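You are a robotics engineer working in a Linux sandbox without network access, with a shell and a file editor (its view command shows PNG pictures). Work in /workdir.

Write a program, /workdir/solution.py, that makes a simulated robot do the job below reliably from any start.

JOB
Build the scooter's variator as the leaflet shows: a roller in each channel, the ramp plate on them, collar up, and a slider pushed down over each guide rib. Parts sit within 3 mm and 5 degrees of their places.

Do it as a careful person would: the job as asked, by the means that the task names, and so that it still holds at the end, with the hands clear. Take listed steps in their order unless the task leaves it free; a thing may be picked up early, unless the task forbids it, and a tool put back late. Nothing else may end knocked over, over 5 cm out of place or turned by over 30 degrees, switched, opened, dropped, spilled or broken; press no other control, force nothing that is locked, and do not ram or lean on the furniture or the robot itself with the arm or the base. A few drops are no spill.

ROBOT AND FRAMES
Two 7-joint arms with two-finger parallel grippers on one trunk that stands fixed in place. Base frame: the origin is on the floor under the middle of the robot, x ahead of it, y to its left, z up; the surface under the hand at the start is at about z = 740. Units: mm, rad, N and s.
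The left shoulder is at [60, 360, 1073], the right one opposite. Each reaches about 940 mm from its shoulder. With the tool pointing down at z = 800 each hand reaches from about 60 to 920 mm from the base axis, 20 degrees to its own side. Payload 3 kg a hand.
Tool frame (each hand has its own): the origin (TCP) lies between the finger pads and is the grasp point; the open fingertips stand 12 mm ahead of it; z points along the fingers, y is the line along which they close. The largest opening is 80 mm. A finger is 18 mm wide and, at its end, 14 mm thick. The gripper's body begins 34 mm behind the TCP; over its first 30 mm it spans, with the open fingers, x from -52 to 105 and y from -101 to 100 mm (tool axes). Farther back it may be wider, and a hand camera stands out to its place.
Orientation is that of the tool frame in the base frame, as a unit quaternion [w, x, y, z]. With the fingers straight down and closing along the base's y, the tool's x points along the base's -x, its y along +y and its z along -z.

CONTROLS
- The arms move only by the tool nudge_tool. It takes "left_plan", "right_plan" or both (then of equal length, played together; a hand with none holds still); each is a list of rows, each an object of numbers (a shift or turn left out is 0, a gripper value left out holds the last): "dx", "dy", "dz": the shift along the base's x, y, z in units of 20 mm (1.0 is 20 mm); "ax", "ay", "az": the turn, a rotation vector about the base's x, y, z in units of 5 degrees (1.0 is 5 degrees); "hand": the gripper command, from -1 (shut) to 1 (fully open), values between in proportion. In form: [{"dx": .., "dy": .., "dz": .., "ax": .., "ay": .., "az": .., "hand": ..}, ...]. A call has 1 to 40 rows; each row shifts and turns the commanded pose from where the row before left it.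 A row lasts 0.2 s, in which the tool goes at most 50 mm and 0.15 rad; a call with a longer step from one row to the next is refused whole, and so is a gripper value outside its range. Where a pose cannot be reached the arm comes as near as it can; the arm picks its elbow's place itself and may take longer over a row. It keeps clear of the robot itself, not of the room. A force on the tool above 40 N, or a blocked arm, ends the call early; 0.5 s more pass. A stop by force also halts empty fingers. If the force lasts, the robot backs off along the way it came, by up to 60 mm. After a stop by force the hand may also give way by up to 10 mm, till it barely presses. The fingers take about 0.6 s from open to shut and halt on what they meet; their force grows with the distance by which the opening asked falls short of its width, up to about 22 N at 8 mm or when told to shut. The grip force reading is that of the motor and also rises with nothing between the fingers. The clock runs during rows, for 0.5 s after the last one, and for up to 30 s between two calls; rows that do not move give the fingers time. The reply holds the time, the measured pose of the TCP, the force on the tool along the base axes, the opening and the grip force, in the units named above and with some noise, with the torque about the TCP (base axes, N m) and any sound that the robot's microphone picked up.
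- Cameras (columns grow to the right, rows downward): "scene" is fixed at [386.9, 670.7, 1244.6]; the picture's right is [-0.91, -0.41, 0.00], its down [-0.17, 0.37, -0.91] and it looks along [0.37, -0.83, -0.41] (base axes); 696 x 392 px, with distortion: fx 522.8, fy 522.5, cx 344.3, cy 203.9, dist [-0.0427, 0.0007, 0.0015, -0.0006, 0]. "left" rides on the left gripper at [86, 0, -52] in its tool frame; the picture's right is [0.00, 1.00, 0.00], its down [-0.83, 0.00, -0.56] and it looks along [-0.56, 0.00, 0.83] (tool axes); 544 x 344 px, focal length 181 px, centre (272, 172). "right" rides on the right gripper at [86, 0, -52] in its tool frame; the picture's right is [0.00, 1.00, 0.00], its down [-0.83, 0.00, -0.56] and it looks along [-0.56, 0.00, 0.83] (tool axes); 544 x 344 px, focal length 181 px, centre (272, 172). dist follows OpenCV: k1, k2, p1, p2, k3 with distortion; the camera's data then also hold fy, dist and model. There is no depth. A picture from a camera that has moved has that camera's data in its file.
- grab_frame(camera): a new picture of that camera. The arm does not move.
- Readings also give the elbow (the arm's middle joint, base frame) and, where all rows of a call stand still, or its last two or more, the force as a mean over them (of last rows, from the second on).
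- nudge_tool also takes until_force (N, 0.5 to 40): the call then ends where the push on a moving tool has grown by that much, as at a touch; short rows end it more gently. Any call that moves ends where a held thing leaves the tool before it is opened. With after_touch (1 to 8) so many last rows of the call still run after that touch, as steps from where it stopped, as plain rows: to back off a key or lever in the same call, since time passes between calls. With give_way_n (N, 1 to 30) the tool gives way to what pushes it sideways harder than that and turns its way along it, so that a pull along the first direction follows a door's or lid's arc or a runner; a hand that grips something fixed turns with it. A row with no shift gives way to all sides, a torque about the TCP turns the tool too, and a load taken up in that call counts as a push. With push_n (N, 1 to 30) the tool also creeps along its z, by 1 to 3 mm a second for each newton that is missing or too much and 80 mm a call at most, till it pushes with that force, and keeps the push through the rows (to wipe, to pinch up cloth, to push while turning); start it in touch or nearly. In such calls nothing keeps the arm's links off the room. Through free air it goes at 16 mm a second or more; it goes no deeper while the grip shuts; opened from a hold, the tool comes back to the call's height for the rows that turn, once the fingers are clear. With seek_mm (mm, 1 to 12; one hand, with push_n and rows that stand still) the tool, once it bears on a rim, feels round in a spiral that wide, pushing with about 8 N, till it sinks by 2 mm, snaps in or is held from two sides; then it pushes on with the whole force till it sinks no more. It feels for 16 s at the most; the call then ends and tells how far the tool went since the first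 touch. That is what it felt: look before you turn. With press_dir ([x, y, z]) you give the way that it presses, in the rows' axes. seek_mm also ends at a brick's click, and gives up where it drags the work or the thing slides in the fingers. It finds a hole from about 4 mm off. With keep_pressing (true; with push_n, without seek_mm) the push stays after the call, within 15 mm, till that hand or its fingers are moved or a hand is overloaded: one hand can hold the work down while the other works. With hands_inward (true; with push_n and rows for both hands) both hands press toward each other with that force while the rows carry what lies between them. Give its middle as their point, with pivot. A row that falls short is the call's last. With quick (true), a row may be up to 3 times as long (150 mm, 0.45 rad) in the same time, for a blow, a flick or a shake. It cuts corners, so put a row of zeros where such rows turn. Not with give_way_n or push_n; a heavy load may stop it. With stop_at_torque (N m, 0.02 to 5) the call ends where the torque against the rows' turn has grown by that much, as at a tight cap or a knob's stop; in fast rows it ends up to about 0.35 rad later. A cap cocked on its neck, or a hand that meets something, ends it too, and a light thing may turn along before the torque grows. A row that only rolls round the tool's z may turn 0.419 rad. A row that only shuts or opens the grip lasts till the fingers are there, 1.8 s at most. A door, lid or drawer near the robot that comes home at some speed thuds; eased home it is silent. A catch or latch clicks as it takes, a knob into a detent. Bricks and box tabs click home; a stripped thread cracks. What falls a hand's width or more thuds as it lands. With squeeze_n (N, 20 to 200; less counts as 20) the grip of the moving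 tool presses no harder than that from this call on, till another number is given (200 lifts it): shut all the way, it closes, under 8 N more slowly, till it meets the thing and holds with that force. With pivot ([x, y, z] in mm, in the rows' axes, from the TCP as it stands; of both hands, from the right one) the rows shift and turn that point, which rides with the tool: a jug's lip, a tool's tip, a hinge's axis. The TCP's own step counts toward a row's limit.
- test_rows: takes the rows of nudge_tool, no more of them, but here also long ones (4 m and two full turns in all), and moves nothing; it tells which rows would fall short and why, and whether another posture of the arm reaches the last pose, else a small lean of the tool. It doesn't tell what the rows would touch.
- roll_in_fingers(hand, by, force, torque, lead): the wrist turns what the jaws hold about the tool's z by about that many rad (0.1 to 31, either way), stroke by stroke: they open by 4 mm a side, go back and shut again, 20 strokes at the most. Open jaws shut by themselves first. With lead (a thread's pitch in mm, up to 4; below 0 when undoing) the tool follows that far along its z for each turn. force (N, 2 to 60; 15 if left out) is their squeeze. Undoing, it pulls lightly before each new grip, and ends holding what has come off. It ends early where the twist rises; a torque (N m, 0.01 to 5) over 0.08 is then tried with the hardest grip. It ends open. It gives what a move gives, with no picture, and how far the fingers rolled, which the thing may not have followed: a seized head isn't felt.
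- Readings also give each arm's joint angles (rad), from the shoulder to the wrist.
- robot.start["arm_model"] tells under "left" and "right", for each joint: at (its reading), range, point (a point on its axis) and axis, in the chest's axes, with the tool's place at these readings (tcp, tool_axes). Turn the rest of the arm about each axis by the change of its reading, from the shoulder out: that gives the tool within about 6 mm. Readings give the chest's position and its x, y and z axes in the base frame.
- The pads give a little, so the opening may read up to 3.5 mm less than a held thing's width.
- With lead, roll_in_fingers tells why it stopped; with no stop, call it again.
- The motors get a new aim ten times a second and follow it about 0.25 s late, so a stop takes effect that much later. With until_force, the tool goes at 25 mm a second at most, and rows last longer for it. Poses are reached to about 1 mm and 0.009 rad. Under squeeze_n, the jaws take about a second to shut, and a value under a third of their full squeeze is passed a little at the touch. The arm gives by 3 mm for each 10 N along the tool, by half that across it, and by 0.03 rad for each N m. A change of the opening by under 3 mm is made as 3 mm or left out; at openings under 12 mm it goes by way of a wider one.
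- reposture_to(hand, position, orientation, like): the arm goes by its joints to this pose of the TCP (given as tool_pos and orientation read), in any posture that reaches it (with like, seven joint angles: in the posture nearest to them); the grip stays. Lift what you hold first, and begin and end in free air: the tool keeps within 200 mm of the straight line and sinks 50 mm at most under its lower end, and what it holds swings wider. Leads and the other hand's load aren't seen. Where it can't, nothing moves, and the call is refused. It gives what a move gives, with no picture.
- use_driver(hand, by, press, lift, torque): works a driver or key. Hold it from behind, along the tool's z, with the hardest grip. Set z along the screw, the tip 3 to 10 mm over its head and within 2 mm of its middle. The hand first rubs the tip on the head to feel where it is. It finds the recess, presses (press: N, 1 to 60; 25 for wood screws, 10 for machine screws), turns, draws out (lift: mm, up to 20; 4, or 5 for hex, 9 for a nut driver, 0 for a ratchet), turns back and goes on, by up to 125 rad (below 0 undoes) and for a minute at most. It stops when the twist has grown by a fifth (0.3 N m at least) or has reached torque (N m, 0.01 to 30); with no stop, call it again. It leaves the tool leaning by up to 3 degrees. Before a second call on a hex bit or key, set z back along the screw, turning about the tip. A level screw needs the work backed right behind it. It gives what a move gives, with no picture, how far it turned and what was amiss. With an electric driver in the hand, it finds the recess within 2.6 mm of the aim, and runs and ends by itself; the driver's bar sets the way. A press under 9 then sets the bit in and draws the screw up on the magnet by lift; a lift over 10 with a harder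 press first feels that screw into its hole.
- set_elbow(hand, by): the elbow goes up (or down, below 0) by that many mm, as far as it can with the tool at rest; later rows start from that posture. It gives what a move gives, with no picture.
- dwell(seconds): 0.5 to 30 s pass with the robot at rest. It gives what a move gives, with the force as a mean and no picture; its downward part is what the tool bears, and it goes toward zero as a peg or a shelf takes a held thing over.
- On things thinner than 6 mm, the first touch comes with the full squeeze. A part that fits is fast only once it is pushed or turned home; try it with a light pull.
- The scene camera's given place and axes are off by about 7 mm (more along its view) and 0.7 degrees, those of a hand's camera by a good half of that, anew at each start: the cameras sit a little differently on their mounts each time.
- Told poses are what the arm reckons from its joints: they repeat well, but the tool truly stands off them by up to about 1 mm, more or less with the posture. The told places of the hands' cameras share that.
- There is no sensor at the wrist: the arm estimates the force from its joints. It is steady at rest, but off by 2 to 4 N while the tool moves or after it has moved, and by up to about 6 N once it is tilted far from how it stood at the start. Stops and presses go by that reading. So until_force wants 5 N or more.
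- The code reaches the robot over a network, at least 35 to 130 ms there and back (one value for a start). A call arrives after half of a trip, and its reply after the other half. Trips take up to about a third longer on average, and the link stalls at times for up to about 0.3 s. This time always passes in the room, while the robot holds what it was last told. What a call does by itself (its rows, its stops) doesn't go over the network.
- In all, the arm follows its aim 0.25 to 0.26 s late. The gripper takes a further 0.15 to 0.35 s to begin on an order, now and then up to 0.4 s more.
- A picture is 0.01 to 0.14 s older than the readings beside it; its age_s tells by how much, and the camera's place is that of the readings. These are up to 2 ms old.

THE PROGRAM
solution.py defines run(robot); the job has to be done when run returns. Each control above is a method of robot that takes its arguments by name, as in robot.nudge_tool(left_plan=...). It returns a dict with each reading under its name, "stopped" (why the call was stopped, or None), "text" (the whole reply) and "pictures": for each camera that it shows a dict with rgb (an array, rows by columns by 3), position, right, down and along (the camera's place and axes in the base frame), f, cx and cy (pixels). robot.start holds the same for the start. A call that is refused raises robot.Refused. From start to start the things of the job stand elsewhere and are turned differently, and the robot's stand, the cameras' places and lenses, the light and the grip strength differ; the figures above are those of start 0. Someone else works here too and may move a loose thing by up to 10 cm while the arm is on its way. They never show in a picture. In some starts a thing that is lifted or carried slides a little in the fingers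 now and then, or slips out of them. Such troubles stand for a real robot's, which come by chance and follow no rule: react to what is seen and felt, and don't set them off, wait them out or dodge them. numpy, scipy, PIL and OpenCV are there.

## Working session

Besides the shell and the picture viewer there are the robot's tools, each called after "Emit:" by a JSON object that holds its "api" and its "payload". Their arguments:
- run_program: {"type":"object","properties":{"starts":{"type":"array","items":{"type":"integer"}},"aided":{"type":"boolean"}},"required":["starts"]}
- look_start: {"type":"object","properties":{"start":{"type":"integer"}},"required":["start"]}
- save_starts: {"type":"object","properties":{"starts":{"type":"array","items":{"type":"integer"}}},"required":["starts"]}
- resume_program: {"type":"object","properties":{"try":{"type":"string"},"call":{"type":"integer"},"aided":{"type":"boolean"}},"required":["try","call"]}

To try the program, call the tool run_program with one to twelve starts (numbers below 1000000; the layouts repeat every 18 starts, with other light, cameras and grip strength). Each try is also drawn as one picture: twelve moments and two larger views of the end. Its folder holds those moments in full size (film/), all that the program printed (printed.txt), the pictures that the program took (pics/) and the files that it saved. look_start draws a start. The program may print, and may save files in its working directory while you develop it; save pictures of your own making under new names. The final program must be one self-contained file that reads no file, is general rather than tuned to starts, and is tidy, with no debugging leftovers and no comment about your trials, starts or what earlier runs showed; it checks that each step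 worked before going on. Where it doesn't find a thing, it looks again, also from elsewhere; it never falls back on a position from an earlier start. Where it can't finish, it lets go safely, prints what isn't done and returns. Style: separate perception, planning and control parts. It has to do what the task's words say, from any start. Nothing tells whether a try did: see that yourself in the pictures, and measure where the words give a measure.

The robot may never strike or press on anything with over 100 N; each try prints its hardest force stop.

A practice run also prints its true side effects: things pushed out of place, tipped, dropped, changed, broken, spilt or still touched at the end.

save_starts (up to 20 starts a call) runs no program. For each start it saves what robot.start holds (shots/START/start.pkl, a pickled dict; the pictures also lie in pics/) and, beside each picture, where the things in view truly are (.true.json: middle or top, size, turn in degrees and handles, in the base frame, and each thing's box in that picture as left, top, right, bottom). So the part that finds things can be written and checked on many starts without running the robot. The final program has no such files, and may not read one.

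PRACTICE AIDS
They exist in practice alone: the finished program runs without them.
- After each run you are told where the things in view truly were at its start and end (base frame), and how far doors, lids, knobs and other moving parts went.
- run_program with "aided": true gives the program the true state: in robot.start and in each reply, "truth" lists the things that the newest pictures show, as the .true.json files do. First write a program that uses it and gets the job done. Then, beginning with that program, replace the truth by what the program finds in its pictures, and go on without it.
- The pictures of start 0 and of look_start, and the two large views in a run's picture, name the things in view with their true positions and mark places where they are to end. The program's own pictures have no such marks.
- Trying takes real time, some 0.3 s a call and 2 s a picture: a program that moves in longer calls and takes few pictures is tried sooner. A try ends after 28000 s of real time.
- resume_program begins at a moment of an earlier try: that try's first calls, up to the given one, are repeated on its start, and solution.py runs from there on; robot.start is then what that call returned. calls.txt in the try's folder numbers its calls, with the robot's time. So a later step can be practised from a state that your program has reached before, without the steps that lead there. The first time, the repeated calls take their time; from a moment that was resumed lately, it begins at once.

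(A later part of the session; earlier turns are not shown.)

View /workdir/pics/m0.png

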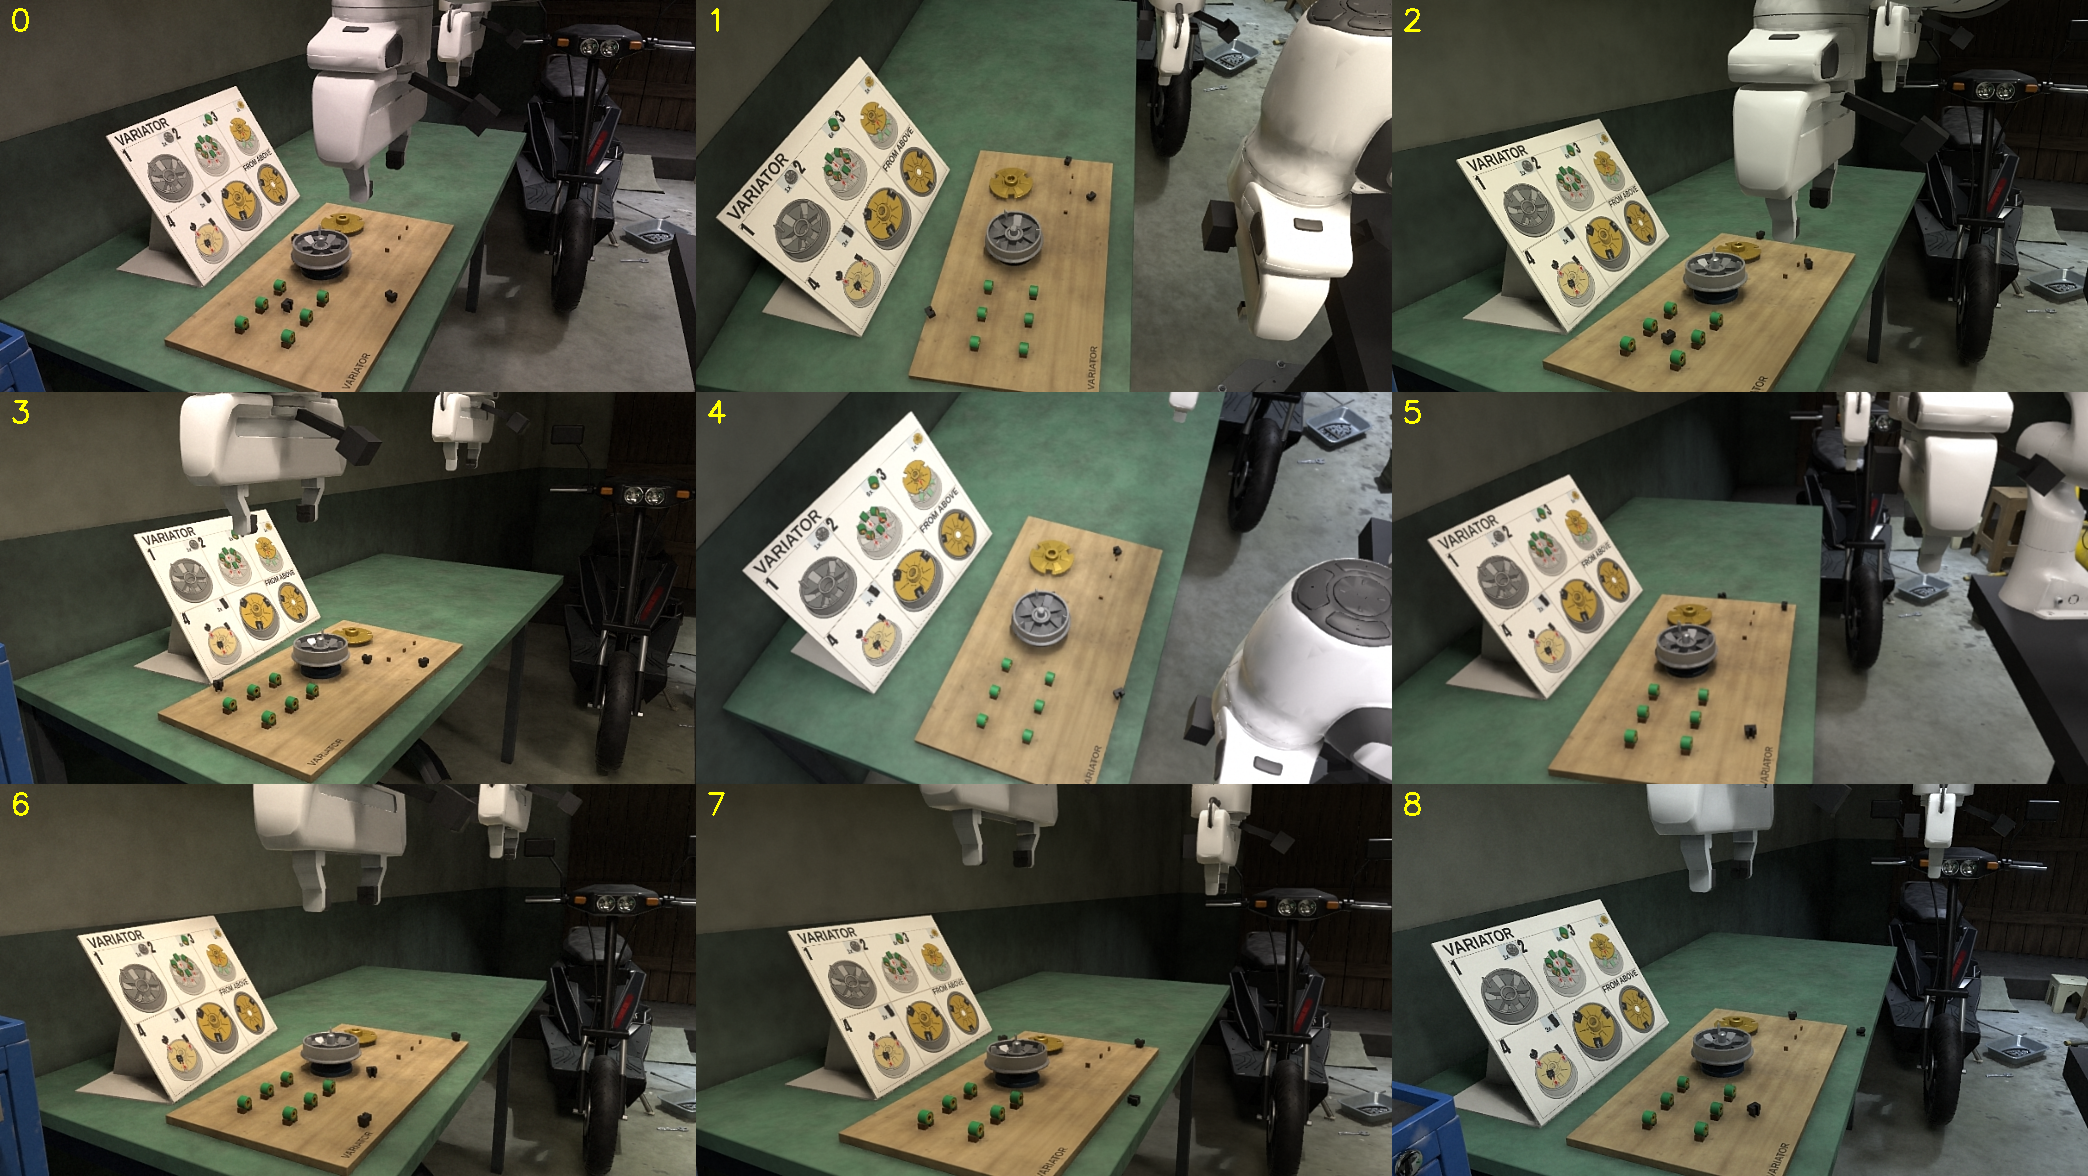

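View /workdir/pics/m1.png

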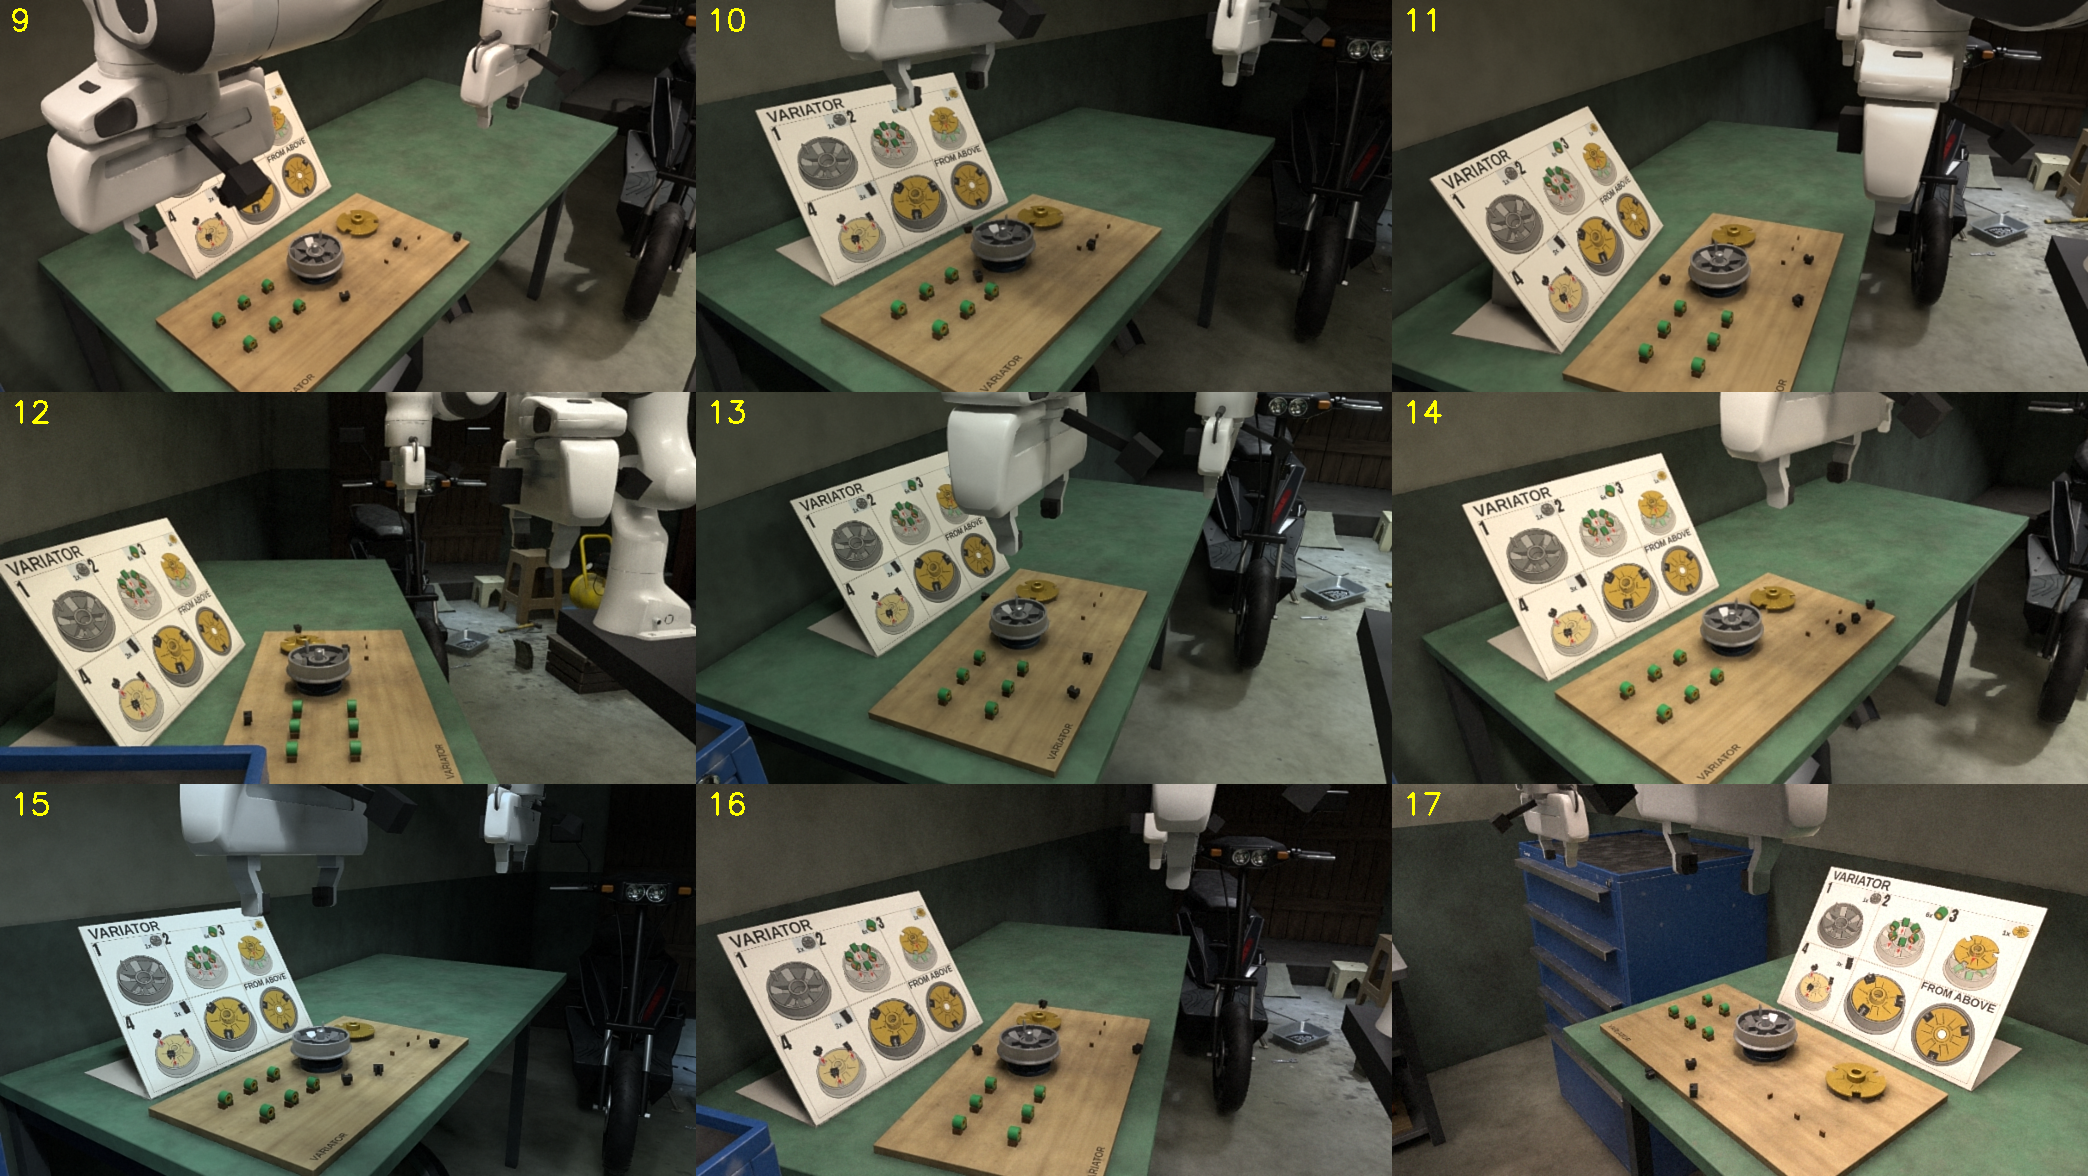

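```bash
mkdir -p /workdir/dev; cd /workdir; cat > dev/base.py <<'EOF'
import numpy as np, cv2, pickle, time
from scipy.spatial.transform import Rotation as Rot
DOWN = np.diag([-1.0, 1.0, -1.0])
def Rz(d): return Rot.from_euler('z', d, degrees=True).as_matrix()
def Ry(d): return Rot.from_euler('y', d, degrees=True).as_matrix()
def Rx(d): return Rot.from_euler('x', d, degrees=True).as_matrix()
class Dev:
    def __init__(s, robot):
        s.r = robot; s.last = robot.start; s.n = 0; s.log=[]
    def pose(s, h):
        q = s.last[h + '_orientation']
        return np.array(s.last[h + '_tool_pos'], float), Rot.from_quat([q[1], q[2], q[3], q[0]]).as_matrix()
    def rows(s, h, p, R, step=40, hand=None, astep=0.13):
        p0, R0 = s.pose(h)
        d = np.array(p, float) - p0
        a = Rot.from_matrix(R @ R0.T).as_rotvec() if R is not None else np.zeros(3)
        n = int(max(1, np.ceil(np.linalg.norm(d) / step), np.ceil(np.linalg.norm(a) / astep)))
        d = d / n / 20; a = np.degrees(a) / n / 5
        row = dict(dx=d[0], dy=d[1], dz=d[2], ax=a[0], ay=a[1], az=a[2])
        if hand is not None: row['hand'] = hand / 40 - 1
        return [dict(row) for _ in range(n)]
    def go(s, h, p, R=None, step=40, hand=None, **kw):
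        rows = s.rows(h, p, R, step, hand)
        s.last = s.r.nudge_tool(**{h + '_plan': rows}, **kw)
        p1, R1 = s.pose(h)
        e = np.degrees(Rot.from_matrix(R1 @ R.T).as_rotvec()) if R is not None else 0
        print('go', h, np.round(p,1), 'err', np.round(p1 - p, 1), np.round(e, 2), 'F', s.last[h + '_ft_force'], 'gap', s.last[h + '_finger_gap'], s.last['stopped'], list(s.last.get('pictures', {})), 't', s.last['time'])
        return s.last
    def grip(s, h, w, n=4, **kw):
        s.last = s.r.nudge_tool(**{h + '_plan': [dict(hand=w / 40 - 1)] + [{}] * n}, **kw)
        print('grip', w, s.last[h + '_finger_gap'], s.last[h + '_finger_force'], s.last[h+'_tool_pos'], s.last[h+'_ft_force'], s.last['stopped'])
    def snap(s, cam, name=None):
        r = s.r.grab_frame(camera=cam)
        p = dict(r['pictures'][cam]); p['truth'] = r.get('truth')
        if cam != 'scene':
            p['pose'] = s.pose(cam); p['gap'] = s.last[cam + '_finger_gap']
        s.n += 1
        pickle.dump(p, open(f'snap_{name or s.n}.pkl', 'wb'))
        return p
    def look(s, h, target, dist, R, name=None):
        """camera axis through target"""
        cam = np.array([86, 0, -52.]); al = np.array([-0.563, 0, 0.826])
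        p = np.array(target) - R @ (cam + al * dist)
        s.go(h, p, R)
        return s.snap(h, name)
EOF
cat > dev/e1.py <<'EOF'
def run(robot):
    d = Dev(robot)
    h='left'
    d.go(h,[700,50,950],DOWN)
    print(d.last['text'])
    d.snap(h,'a')
    d.go(h,[800,-50,870],DOWN); d.snap(h,'p1')
    d.go(h,[830,-50,845],DOWN); d.snap(h,'p2')
    d.go(h,[769,-50,845],DOWN); d.snap(h,'p3')
    d.go(h,[769,-50,850],Rz(-60)@DOWN); d.snap(h,'p4')
    d.go(h,[769,-50,850],Rz(60)@DOWN); d.snap(h,'p5')
    d.go(h,[769,-50,880],DOWN)
    d.look(h,[769,-50,805],110,Ry(25)@DOWN,'p6') if False else None
    d.go(h,[660,-4,850],DOWN)
    d.go(h,[670,-4,790],DOWN); d.snap(h,'s1')
    d.go(h,[620,-4,790],DOWN); d.snap(h,'s2')
    d.go(h,[620,-4,790],Rz(-21)@DOWN); d.snap(h,'s3')
    d.go(h,[620,-4,790],Rz(69)@DOWN); d.snap(h,'s4')
    d.go(h,[620,-4,850],DOWN)
    d.go(h,[770,100,850],DOWN)
    d.go(h,[770,100,800],DOWN); d.snap(h,'r1')
    d.go(h,[770,100,900],DOWN)
    d.go(h,[600,300,1000],DOWN)
    h='right'
    d.go(h,[800,-215,900],DOWN); d.snap(h,'q1')
    d.go(h,[850,-215,810],DOWN); d.snap(h,'q2')
    d.go(h,[804,-215,800],DOWN); d.snap(h,'q3')
    d.go(h,[804,-215,900],DOWN)
    d.go(h,[850,-150,900],Ry(-25)@DOWN); d.snap(h,'l1')
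    d.go(h,[850,-50,900],Ry(-25)@DOWN); d.snap(h,'l2')
    d.go(h,[850,50,900],Ry(-25)@DOWN); d.snap(h,'l3')
    d.go(h,[700,-200,1000],DOWN)
EOF
cat dev/base.py dev/e1.py > solution.py
```

```text
(no output)
```

Emit:
{"api": "run_program", "payload": {"starts": [0], "aided": true}}

```text
start 0: the program ran to its end; ended at 39 s after 42 calls; force stops 0; side effects: none; picture: runs/002_start0/film.png
truly, at the start (base frame, mm): roller weight middle [799.0, 155.0, 768.0], turned -90.0 degrees; roller weight middle [799.0, 100.0, 768.0], turned -90.0 degrees; roller weight middle [799.0, 45.0, 768.0], turned -90.0 degrees; roller weight middle [719.0, 155.0, 768.0], turned -90.0 degrees; roller weight middle [719.0, 100.0, 768.0], turned -90.0 degrees; roller weight middle [719.0, 45.0, 768.0], turned -90.0 degrees; ramp plate middle [804.0, -215.0, 771.0], turned -50.0 degrees; guide slider middle [762.0, 84.0, 762.0], turned 179.0 degrees; guide slider middle [860.0, -117.0, 762.0], turned 4.0 degrees; guide slider middle [620.0, -4.0, 762.0], turned -111.0 degrees; variator pulley middle [769.0, -50.0, 799.0], turned -90.0 degrees; variator board middle [744.0, -50.0, 780.0], turned -90.0 degrees
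truly, at the end (base frame, mm): roller weight middle [799.0, 155.0, 768.0], turned -90.0 degrees; roller weight middle [799.0, 100.0, 768.0], turned -90.0 degrees; roller weight middle [799.0, 45.0, 768.0], turned -90.0 degrees; roller weight middle [719.0, 155.0, 768.0], turned -90.0 degrees; roller weight middle [719.0, 100.0, 768.0], turned -90.0 degrees; roller weight middle [719.0, 45.0, 768.0], turned -90.0 degrees; ramp plate middle [804.0, -215.0, 771.0], turned -50.0 degrees; guide slider middle [762.0, 84.0, 762.0], turned 179.0 degrees; guide slider middle [860.0, -117.0, 762.0], turned 4.0 degrees; guide slider middle [620.0, -4.0, 762.0], turned -111.0 degrees; variator pulley middle [769.0, -50.0, 799.0], turned -90.0 degrees; variator board middle [744.0, -50.0, 780.0], turned -90.0 degrees; variator leaflet middle [1055.0, -129.0, 873.0], turned -85.0 degrees
.4, 0.3, -1.3] gap 79.9 None [] t 3.7
go left [830 -50 845] err [-58.7  28.3  45.3] [ 0.   -0.11  0.  ] F [1.5, -1.1, -0.1] gap 79.9 None [] t 4.6
go left [769 -50 845] err [ 0.5 24.  37.7] [ 0.   -0.23  0.  ] F [0.4, 0.5, -1.7] gap 79.9 None [] t 5.5
go left [769 -50 850] err [-1.8 19.8 25.1] [-0.06 -0.1  46.56] F [2.4, 0.1, -0.8] gap 79.9 None [] t 6.7
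go left [769 -50 850] err [-3.6 17.3 20. ] [  0.06  -0.1  -58.74] F [0.9, -0.5, -0.7] gap 79.9 None [] t 8.0
go left [769 -50 880] err [-3.8 16.1 -9.1] [0.   0.   1.26] F [2.8, -1.4, 0.1] gap 79.9 None [] t 8.8
go left [660  -4 850] err [-0.9  0.3  0.1] [-0.23 -0.34  0.34] F [0.3, -0.9, -2.2] gap 79.9 None [] t 10.4
go left [670  -4 790] err [ 1.2  0.2 -0.4] [ 0.23  0.34 -0.23] F [1.5, -0.3, -2.5] gap 79.9 None [] t 11.4
go left [620  -4 790] err [-0.5  0.4 -0.2] [-0.23 -0.11 -0.11] F [0.8, -0.9, -2.2] gap 79.9 None [] t 12.5
go left [620  -4 790] err [-0.1  0.1  0.3] [-0.02 -0.11  0.02] F [2.4, -0.4, -2.5] gap 79.9 None [] t 13.7
go left [620  -4 790] err [ 0.7 -0.5  0.6] [-0.29  0.22  0.32] F [1.2, -1.2, -1.5] gap 79.9 None [] t 17.0
go left [620  -4 850] err [-1.1  0.6 -0.1] [ 0.11 -0.34 -0.57] F [1.7, 0.0, -2.2] gap 79.9 None [] t 19.7
go left [770 100 850] err [0.2 0.1 0.1] [-0.11  0.34  0.  ] F [0.9, -1.0, -1.3] gap 79.9 None [] t 21.3
go left [770 100 800] err [ 0.2  0.7 -1. ] [-0.23 -0.23  0.11] F [2.1, -0.6, -0.4] gap 79.9 None [] t 22.2
go left [770 100 900] err [-0.4 -0.3  0.7] [0.23 0.   0.11] F [0.8, -0.4, -2.6] gap 79.9 None [] t 23.7
go left [ 600  300 1000] err [-0.3 -0.5 -0.8] [-0.23  0.    0.  ] F [3.6, -0.1, -1.8] gap 79.9 None [] t 25.9
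go right [ 800 -215  900] err [-0.7  0.7  0.9] [0.   0.23 0.  ] F [-0.6, -1.7, 2.0] gap 79.9 None [] t 27.8
go right [ 850 -215  810] err [ 0.4 -0.3 -0.4] [ 0.   -0.11  0.  ] F [1.5, -2.0, 1.8] gap 79.9 None [] t 29.3
go right [ 804 -215  800] err [ 0.4  0.2 -0.6] [ 0.   -0.34  0.  ] F [0.9, -1.2, 2.8] gap 79.9 None [] t 30.4
go right [ 804 -215  900] err [-0.9 -0.2 -0.3] [-0.11  0.11  0.  ] F [1.3, -1.4, 1.0] gap 79.9 None [] t 31.7
go right [ 850 -150  900] err [ 0.6 -0.2  0.4] [0.09 0.04 0.14] F [1.0, 0.0, -0.1] gap 79.9 None [] t 33.3
go right [850 -50 900] err [ 0.  -0.3  0.3] [0.   0.04 0.  ] F [-0.4, -2.2, 1.5] gap 79.9 None [] t 34.5
go right [850  50 900] err [ -1.  -23.3  -0.1] [0.22 0.04 0.05] F [-2.4, -0.8, 1.6] gap 79.9 None [] t 35.9
go right [ 700 -200 1000] err [0.  0.2 0.2] [-0.34 -0.46  0.11] F [-1.2, -0.7, 1.0] gap 79.9 None [] t 38.5
```

```bash
cd /workdir; ls runs/002_start0 runs/002_start0/pics | head -80; head -30 runs/002_start0/printed.txt; head -20 runs/002_start0/calls.txt
```

```text
runs/002_start0:
calls.txt
film
film.png
pics
printed.txt
snap_a.pkl
snap_l1.pkl
snap_l2.pkl
snap_l3.pkl
snap_p1.pkl
snap_p2.pkl
snap_p3.pkl
snap_p4.pkl
snap_p5.pkl
snap_q1.pkl
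snap_q2.pkl
snap_q3.pkl
snap_r1.pkl
snap_s1.pkl
snap_s2.pkl
snap_s3.pkl
snap_s4.pkl
solution.py

runs/002_start0/pics:
000_left.json
000_left.png
000_right.json
000_right.png
000_scene.json
000_scene.png
002_left.json
002_left.png
004_left.json
004_left.png
006_left.json
006_left.png
009_left.json
009_left.png
011_left.json
011_left.png
013_left.json
013_left.png
018_left.json
018_left.png
020_left.json
020_left.png
022_left.json
022_left.png
025_left.json
025_left.png
030_left.json
030_left.png
035_right.json
035_right.png
037_right.json
037_right.png
039_right.json
039_right.png
043_right.json
043_right.png
045_right.json
045_right.png
047_right.json
047_right.png
go left [700  50 950] err [-0.1 -0.5  0.3] [0.11 0.11 0.  ] F [2.1, 1.5, -1.9] gap 79.9 None [] t 2.0
time: 2.0
left_tool_pos: [699.9, 49.5, 950.3]
left_orientation: [-0.001, 0.0, 1.0, 0.001]
left_ft_force: [2.1, 1.5, -1.9]
left_wrist_torque: [-0.14, -0.02, -0.01]
left_finger_gap: 79.9
left_finger_force: 0.1
left_joint angles: [0.347, 0.627, 0.133, 1.482, -0.093, 1.042, 0.503]
left_elbow: [293.1, 264.1, 1281.0]
right_tool_pos: [596.6, -282.0, 1074.0]
right_orientation: [0.0, 0.0, 1.0, 0.0]
right_ft_force: [0.3, -1.3, 1.0]
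right_wrist_torque: [0.16, 0.11, 0.06]
right_finger_gap: 79.9
right_finger_force: 0.1
right_joint angles: [0.096, -0.016, 0.047, 2.08, 0.0, 1.077, 0.143]
right_elbow: [136.0, -349.1, 1390.1]
left joints allow a turn about the tool's z of: [4.538, -1.745]
chest position: [-0.1, 0.1, 1072.9]
chest axes: [[1.0, 0.0, 0.0002], [0.0, 1.0, -0.0001], [-0.0002, 0.0001, 1.0]]
go left [800 -50 870] err [-28.6  28.7  20.8] [ 0.   -0.11  0.  ] F [1.4, 0.3, -1.3] gap 79.9 None [] t 3.7
go left [830 -50 845] err [-58.7  28.3  45.3] [ 0.   -0.11  0.  ] F [1.5, -1.1, -0.1] gap 79.9 None [] t 4.6
go left [769 -50 845] err [ 0.5 24.  37.7] [ 0.   -0.23  0.  ] F [0.4, 0.5, -1.7] gap 79.9 None [] t 5.5
go left [769 -50 850] err [-1.8 19.8 25.1] [-0.06 -0.1  46.56] F [2.4, 0.1, -0.8] gap 79.9 None [] t 6.7
go left [769 -50 850] err [-3.6 17.3 20. ] [  0.06  -0.1  -58.74] F [0.9, -0.5, -0.7] gap 79.9 None [] t 8.0
go left [769 -50 880] err [-3.8 16.1 -9.1] [0.   0.   1.26] F [2.8, -1.4, 0.1] gap 79.9 None [] t 8.8
go left [660  -4 850] err [-0.9  0.3  0.1] [-0.23 -0.34  0.34] F [0.3, -0.9, -2.2] gap 79.9 None [] t 10.4
go left [670  -4 790] err [ 1.2  0.2 -0.4] [ 0.23  0.34 -0.23] F [1.5, -0.3, -2.5] gap 79.9 None [] t 11.4
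go left [620  -4 790] err [-0.5  0.4 -0.2] [-0.23 -0.11 -0.11] F [0.8, -0.9, -2.2] gap 79.9 None [] t 12.5
1 2.0 s nudge_tool
2 2.0 s grab_frame
3 3.7 s nudge_tool
4 3.8 s grab_frame
5 4.6 s nudge_tool
6 4.7 s grab_frame
7 5.5 s nudge_tool
8 5.5 s grab_frame
9 6.7 s nudge_tool
10 6.8 s grab_frame
11 8.0 s nudge_tool
12 8.1 s grab_frame
13 8.8 s nudge_tool
14 10.4 s nudge_tool
15 11.4 s nudge_tool
16 11.5 s grab_frame
17 12.5 s nudge_tool
18 12.6 s grab_frame
19 13.7 s nudge_tool
20 13.8 s grab_frame
```

View /workdir/runs/002_start0/film.png

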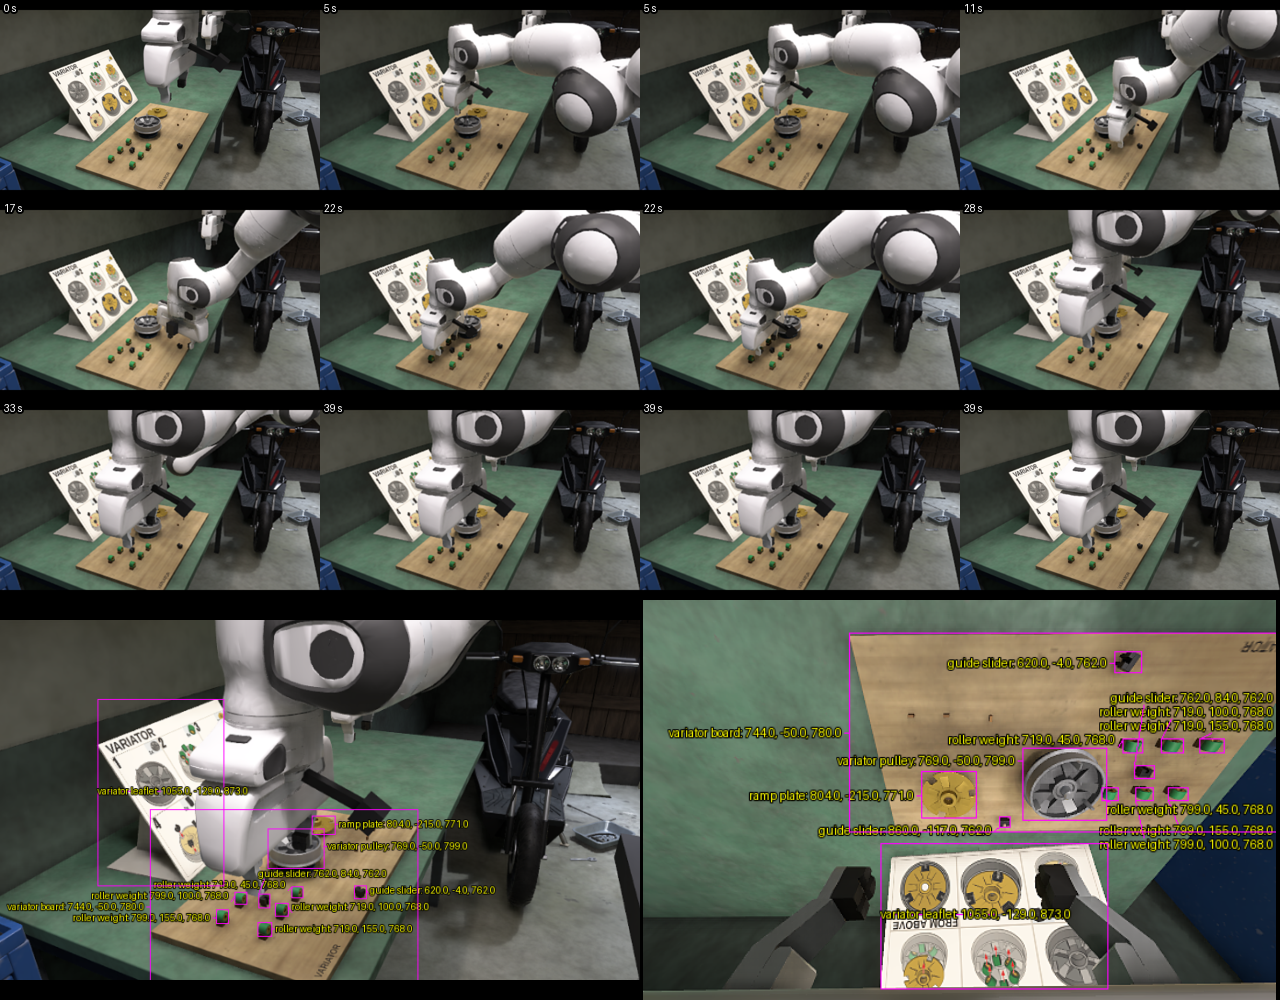

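```bash
cd /workdir; cat > dev/mont.py <<'EOF'
import sys,pickle,cv2,numpy as np
def load(run,n): return pickle.load(open(f'{run}/snap_{n}.pkl','rb'))
def mont(ims,cols,out='pics/a.png'):
    h=max(i.shape[0] for i in ims); w=max(i.shape[1] for i in ims)
    ims=[cv2.copyMakeBorder(i,0,h-i.shape[0],0,w-i.shape[1],0) for i in ims]
    while len(ims)%cols: ims.append(np.zeros_like(ims[0]))
    cv2.imwrite(out,np.vstack([np.hstack(ims[r:r+cols]) for r in range(0,len(ims),cols)]))
def crop(p,box,s,gamma=1.0,label=None):
    im=p['rgb'][:,:,::-1]
    if box: im=im[box[1]:box[3],box[0]:box[2]]
    im=(255*(im/255.)**gamma).astype(np.uint8)
    im=cv2.resize(im,None,fx=s,fy=s,interpolation=cv2.INTER_CUBIC)
    if label: cv2.putText(im,label,(5,20),0,0.7,(0,255,255),2)
    return im
if __name__=='__main__':
    run=sys.argv[1]; s=float(sys.argv[2]); cols=int(sys.argv[3])
    mont([crop(load(run,n),None,s,0.8,n) for n in sys.argv[4:]],cols)
EOF
python3 dev/mont.py runs/002_start0 1.6 2 p1 p5 s2 s4 q2 l1
```

```text
(no output)
```

View /workdir/pics/a.png

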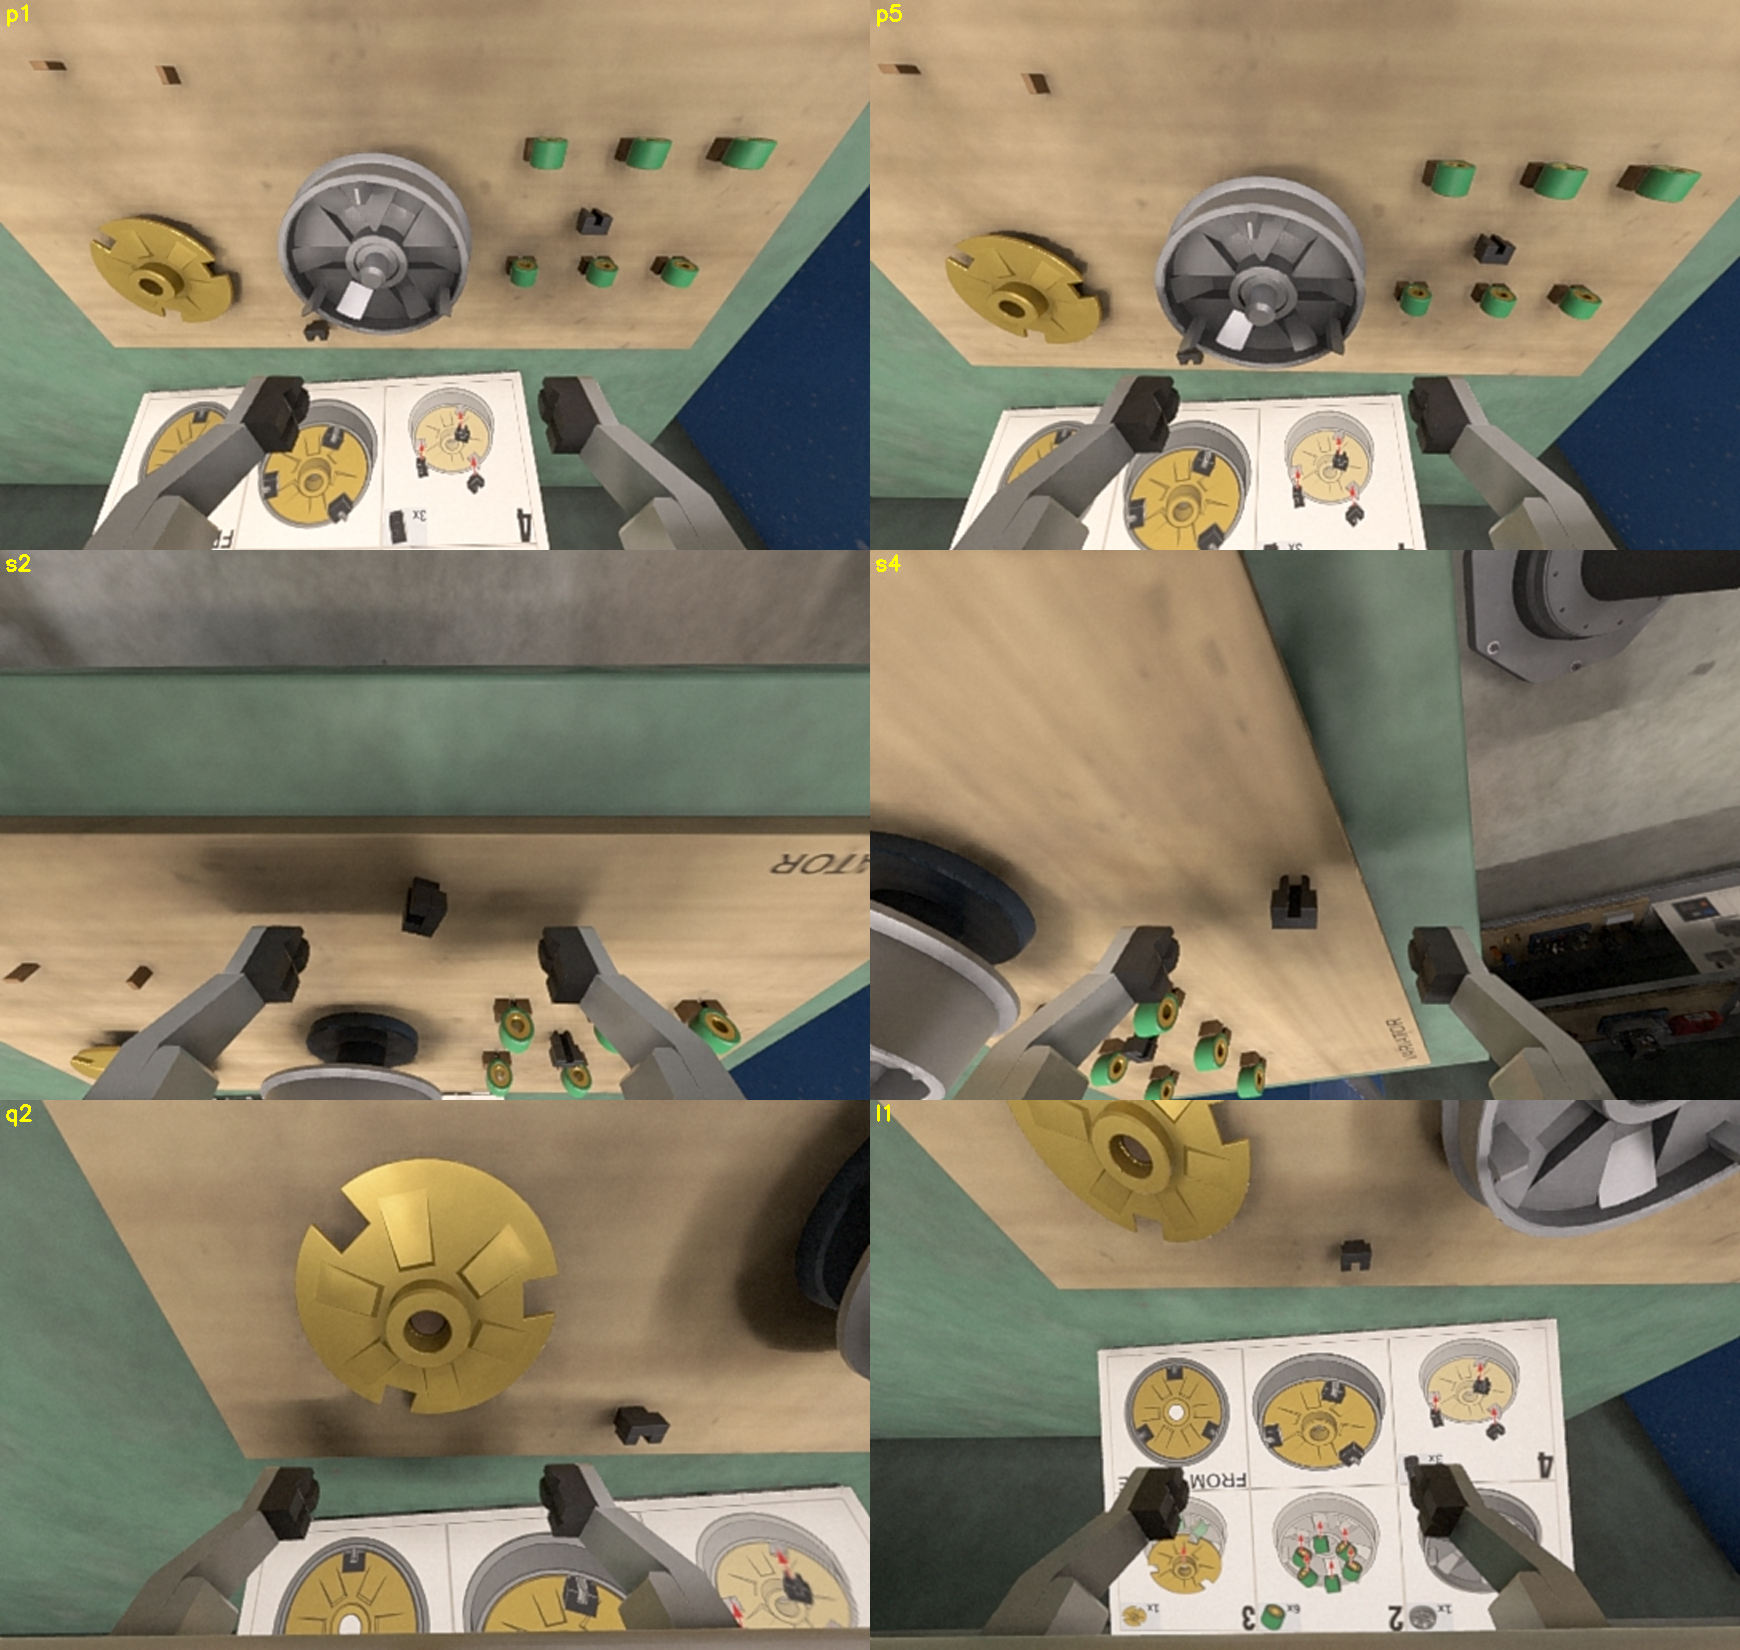

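```bash
cd /workdir; cat >> dev/base.py <<'EOF'
def ori(az, lean, roll):
    return Rz(az) @ Ry(-lean) @ Rz(roll - az) @ DOWN
CAM = np.array([86, 0, -52.])
def camat(d, h, c, R, name=None, **kw):
    d.go(h, np.array(c) - R @ CAM, R, **kw)
    if name: return d.snap(h, name)
EOF
cat > dev/e2.py <<'EOF'
def run(robot):
    d = Dev(robot)
    d.go('left',[500,400,1060],DOWN)
    h='right'
    d.go(h,[700,-100,950],DOWN)
    R=ori(25,12,0)
    d.go(h,[800,-50,845],R); d.snap(h,'p1')
    d.go(h,[769,-50,845],R); d.snap(h,'p2')
    d.go(h,[845,-50,835],ori(25,22,0)); d.snap(h,'p3')
    d.go(h,[800,-50,860],ori(25,12,0))
    d.go(h,[769,-10,845],ori(25,12,90)); d.snap(h,'p4')
    d.go(h,[769,-50,845],ori(25,12,90)); d.snap(h,'p5')
    d.go(h,[769,-50,860],ori(25,12,0))
    d.go(h,[769,-100,845],ori(25,0,-90)); d.snap(h,'p6')
    d.go(h,[769,-130,825],ori(25,0,-90)); d.snap(h,'p7')
    print(d.last['text'])
    d.go(h,[720,-50,845],ori(25,0,-170)); d.snap(h,'p8')
    print(d.last['text'])
    d.go(h,[690,-50,825],ori(25,0,-180)); d.snap(h,'p9')
    d.go(h,[690,-50,860],ori(0,34,-180));
    camat(d,h,[769,-50,945],ori(0,34,-180),'p10')
    d.go(h,[660,-50,860],ori(25,0,-90))
    d.go(h,[660,-50,860],ori(25,0,0))
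    c=np.array([620,-4,762.])
    for k,a in enumerate([-111,-66,-21,24,69]):
        R=ori(0,0,a); u=Rz(a)@[1,0,0]
        p=c-u*25+[0,0,0]; 
        camat(d,h,p+[0,0,130],R)
        camat(d,h,p+[0,0,62 if a<-30 else 62],R,f's{k}')
        d.go(h,c+[0,0,25],R); d.snap(h,f't{k}')
        d.go(h,c+[0,0,80],R)
    d.go(h,[600,-200,1000],DOWN)
EOF
cat dev/base.py dev/e2.py > solution.py
```

```text
(no output)
```

Emit:
{"api": "run_program", "payload": {"starts": [0], "aided": true}}

```text
start 0: the program ran to its end; ended at 60 s after 58 calls; force stops 3, the hardest at 40 N; side effects: none; picture: runs/003_start0/film.png
truly, at the start (base frame, mm): roller weight middle [799.0, 155.0, 768.0], turned -90.0 degrees; roller weight middle [799.0, 100.0, 768.0], turned -90.0 degrees; roller weight middle [799.0, 45.0, 768.0], turned -90.0 degrees; roller weight middle [719.0, 155.0, 768.0], turned -90.0 degrees; roller weight middle [719.0, 100.0, 768.0], turned -90.0 degrees; roller weight middle [719.0, 45.0, 768.0], turned -90.0 degrees; ramp plate middle [804.0, -215.0, 771.0], turned -50.0 degrees; guide slider middle [762.0, 84.0, 762.0], turned 179.0 degrees; guide slider middle [860.0, -117.0, 762.0], turned 4.0 degrees; guide slider middle [620.0, -4.0, 762.0], turned -111.0 degrees; variator pulley middle [769.0, -50.0, 799.0], turned -90.0 degrees; variator board middle [744.0, -50.0, 780.0], turned -90.0 degrees
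truly, at the end (base frame, mm): roller weight middle [799.0, 155.0, 768.0], turned -90.0 degrees; roller weight middle [799.0, 100.0, 768.0], turned -90.0 degrees; roller weight middle [799.0, 45.0, 768.0], turned -90.0 degrees; roller weight middle [719.0, 155.0, 768.0], turned -90.0 degrees; roller weight middle [719.0, 100.0, 768.0], turned -90.0 degrees; roller weight middle [719.0, 45.0, 768.0], turned -90.0 degrees; ramp plate middle [804.0, -215.0, 771.0], turned -50.0 degrees; guide slider middle [762.0, 84.0, 762.0], turned 179.0 degrees; guide slider middle [860.0, -117.0, 762.0], turned 4.0 degrees; guide slider middle [620.0, -4.0, 762.0], turned -111.0 degrees; variator pulley middle [770.0, -50.0, 799.0], turned -89.0 degrees; variator board middle [744.0, -50.0, 780.0], turned -90.0 degrees
.0, 0.3] gap 79.9 None [] t 34.8
go right [620.  -4. 842.] err [-0.2  0.  -0.8] [ 0.04 -0.25  0.38] F [-1.0, -0.3, 2.2] gap 79.9 None [] t 35.9
go right [644.8 -59.7 840. ] err [-0.   0.1  0.2] [ 0.25  0.38 -0.01] F [0.9, -1.3, -0.7] gap 79.9 None [] t 37.7
go right [644.8 -59.7 772. ] err [ 0.4 -0.6  2.8] [-0.12 -0.19 -0.17] F [-1.2, -0.9, 2.7] gap 79.9 stopped in row 2 (right hand): the force on the tool passed its limit at 40 N (the readings are from after the stop); the commanded pose is now the measured one [] t 39.0
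go right [620.  -4. 787.] err [ 0.2  0.1 -0.6] [-0.32 -0.07 -0.33] F [0.3, -0.8, 0.3] gap 79.9 None [] t 40.0
go right [620.  -4. 842.] err [-0.1 -0.2 -0.2] [0.25 0.38 0.24] F [-0.7, -0.4, 0.7] gap 79.9 None [] t 41.1
go right [676.9 -25.9 840. ] err [-0.3  1.1  0.7] [0.02 0.11 0.02] F [-0.8, -1.1, 2.1] gap 79.9 None [] t 43.1
go right [676.9 -25.9 772. ] err [-0.2 -0.6  3.6] [-0.45  0.08 -0.32] F [-0.2, 0.8, 3.3] gap 79.9 stopped in row 2 (right hand): the force on the tool passed its limit at 40 N (the readings are from after the stop); the commanded pose is now the measured one [] t 44.3
go right [620.  -4. 787.] err [-0.3 -0.8 -1. ] [ 0.25  0.07 -0.09] F [0.1, -2.6, 0.3] gap 79.9 None [] t 45.5
go right [620.  -4. 842.] err [-0.1  0.8  0. ] [0.15 0.2  0.02] F [0.0, 0.0, 0.8] gap 79.9 None [] t 46.8
go right [675.7  20.8 840. ] err [-0.4  0.5  0.1] [ 0.07 -0.34  0.6 ] F [-1.1, -1.6, 1.4] gap 79.9 None [] t 48.8
go right [675.7  20.8 772. ] err [-0.2 -1.4 13.1] [-0.58 -0.01 -0.46] F [-1.2, -1.6, 4.4] gap 79.9 stopped in row 2 (right hand): the force on the tool passed its limit at 40 N (the readings are from after the stop); the commanded pose is now the measured one [] t 50.0
go right [620.  -4. 787.] err [ 0.1  0.  -1. ] [0.31 0.18 0.13] F [-0.1, -1.6, 0.9] gap 79.9 None [] t 51.0
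go right [620.  -4. 842.] err [0.  0.  0.9] [-0.25  0.06  0.13] F [2.0, -1.6, 1.5] gap 79.9 None [] t 52.1
go right [641.9  52.9 840. ] err [-0.3  0.5  0. ] [ 0.06 -0.09  0.32] F [-0.9, -3.1, 1.5] gap 79.9 None [] t 54.0
go right [641.9  52.9 772. ] err [ 0.3 -0.6  0.8] [-0.04  0.25 -0.51] F [-2.2, -2.5, 2.0] gap 79.9 None [] t 55.0
go right [620.  -4. 787.] err [-0.4  0.5 -1. ] [ 0.29 -0.22  0.06] F [1.9, -0.2, 2.4] gap 79.9 None [] t 56.1
go right [620.  -4. 842.] err [-0.3 -0.1  0.6] [-0.35 -0.1   0.06] F [1.0, -3.1, -0.4] gap 79.9 None [] t 57.2
go right [ 600 -200 1000] err [-0.2 -0.1 -1. ] [ 0.34 -0.23  0.  ] F [0.9, -0.1, 1.5] gap 79.9 None [] t 59.8
```

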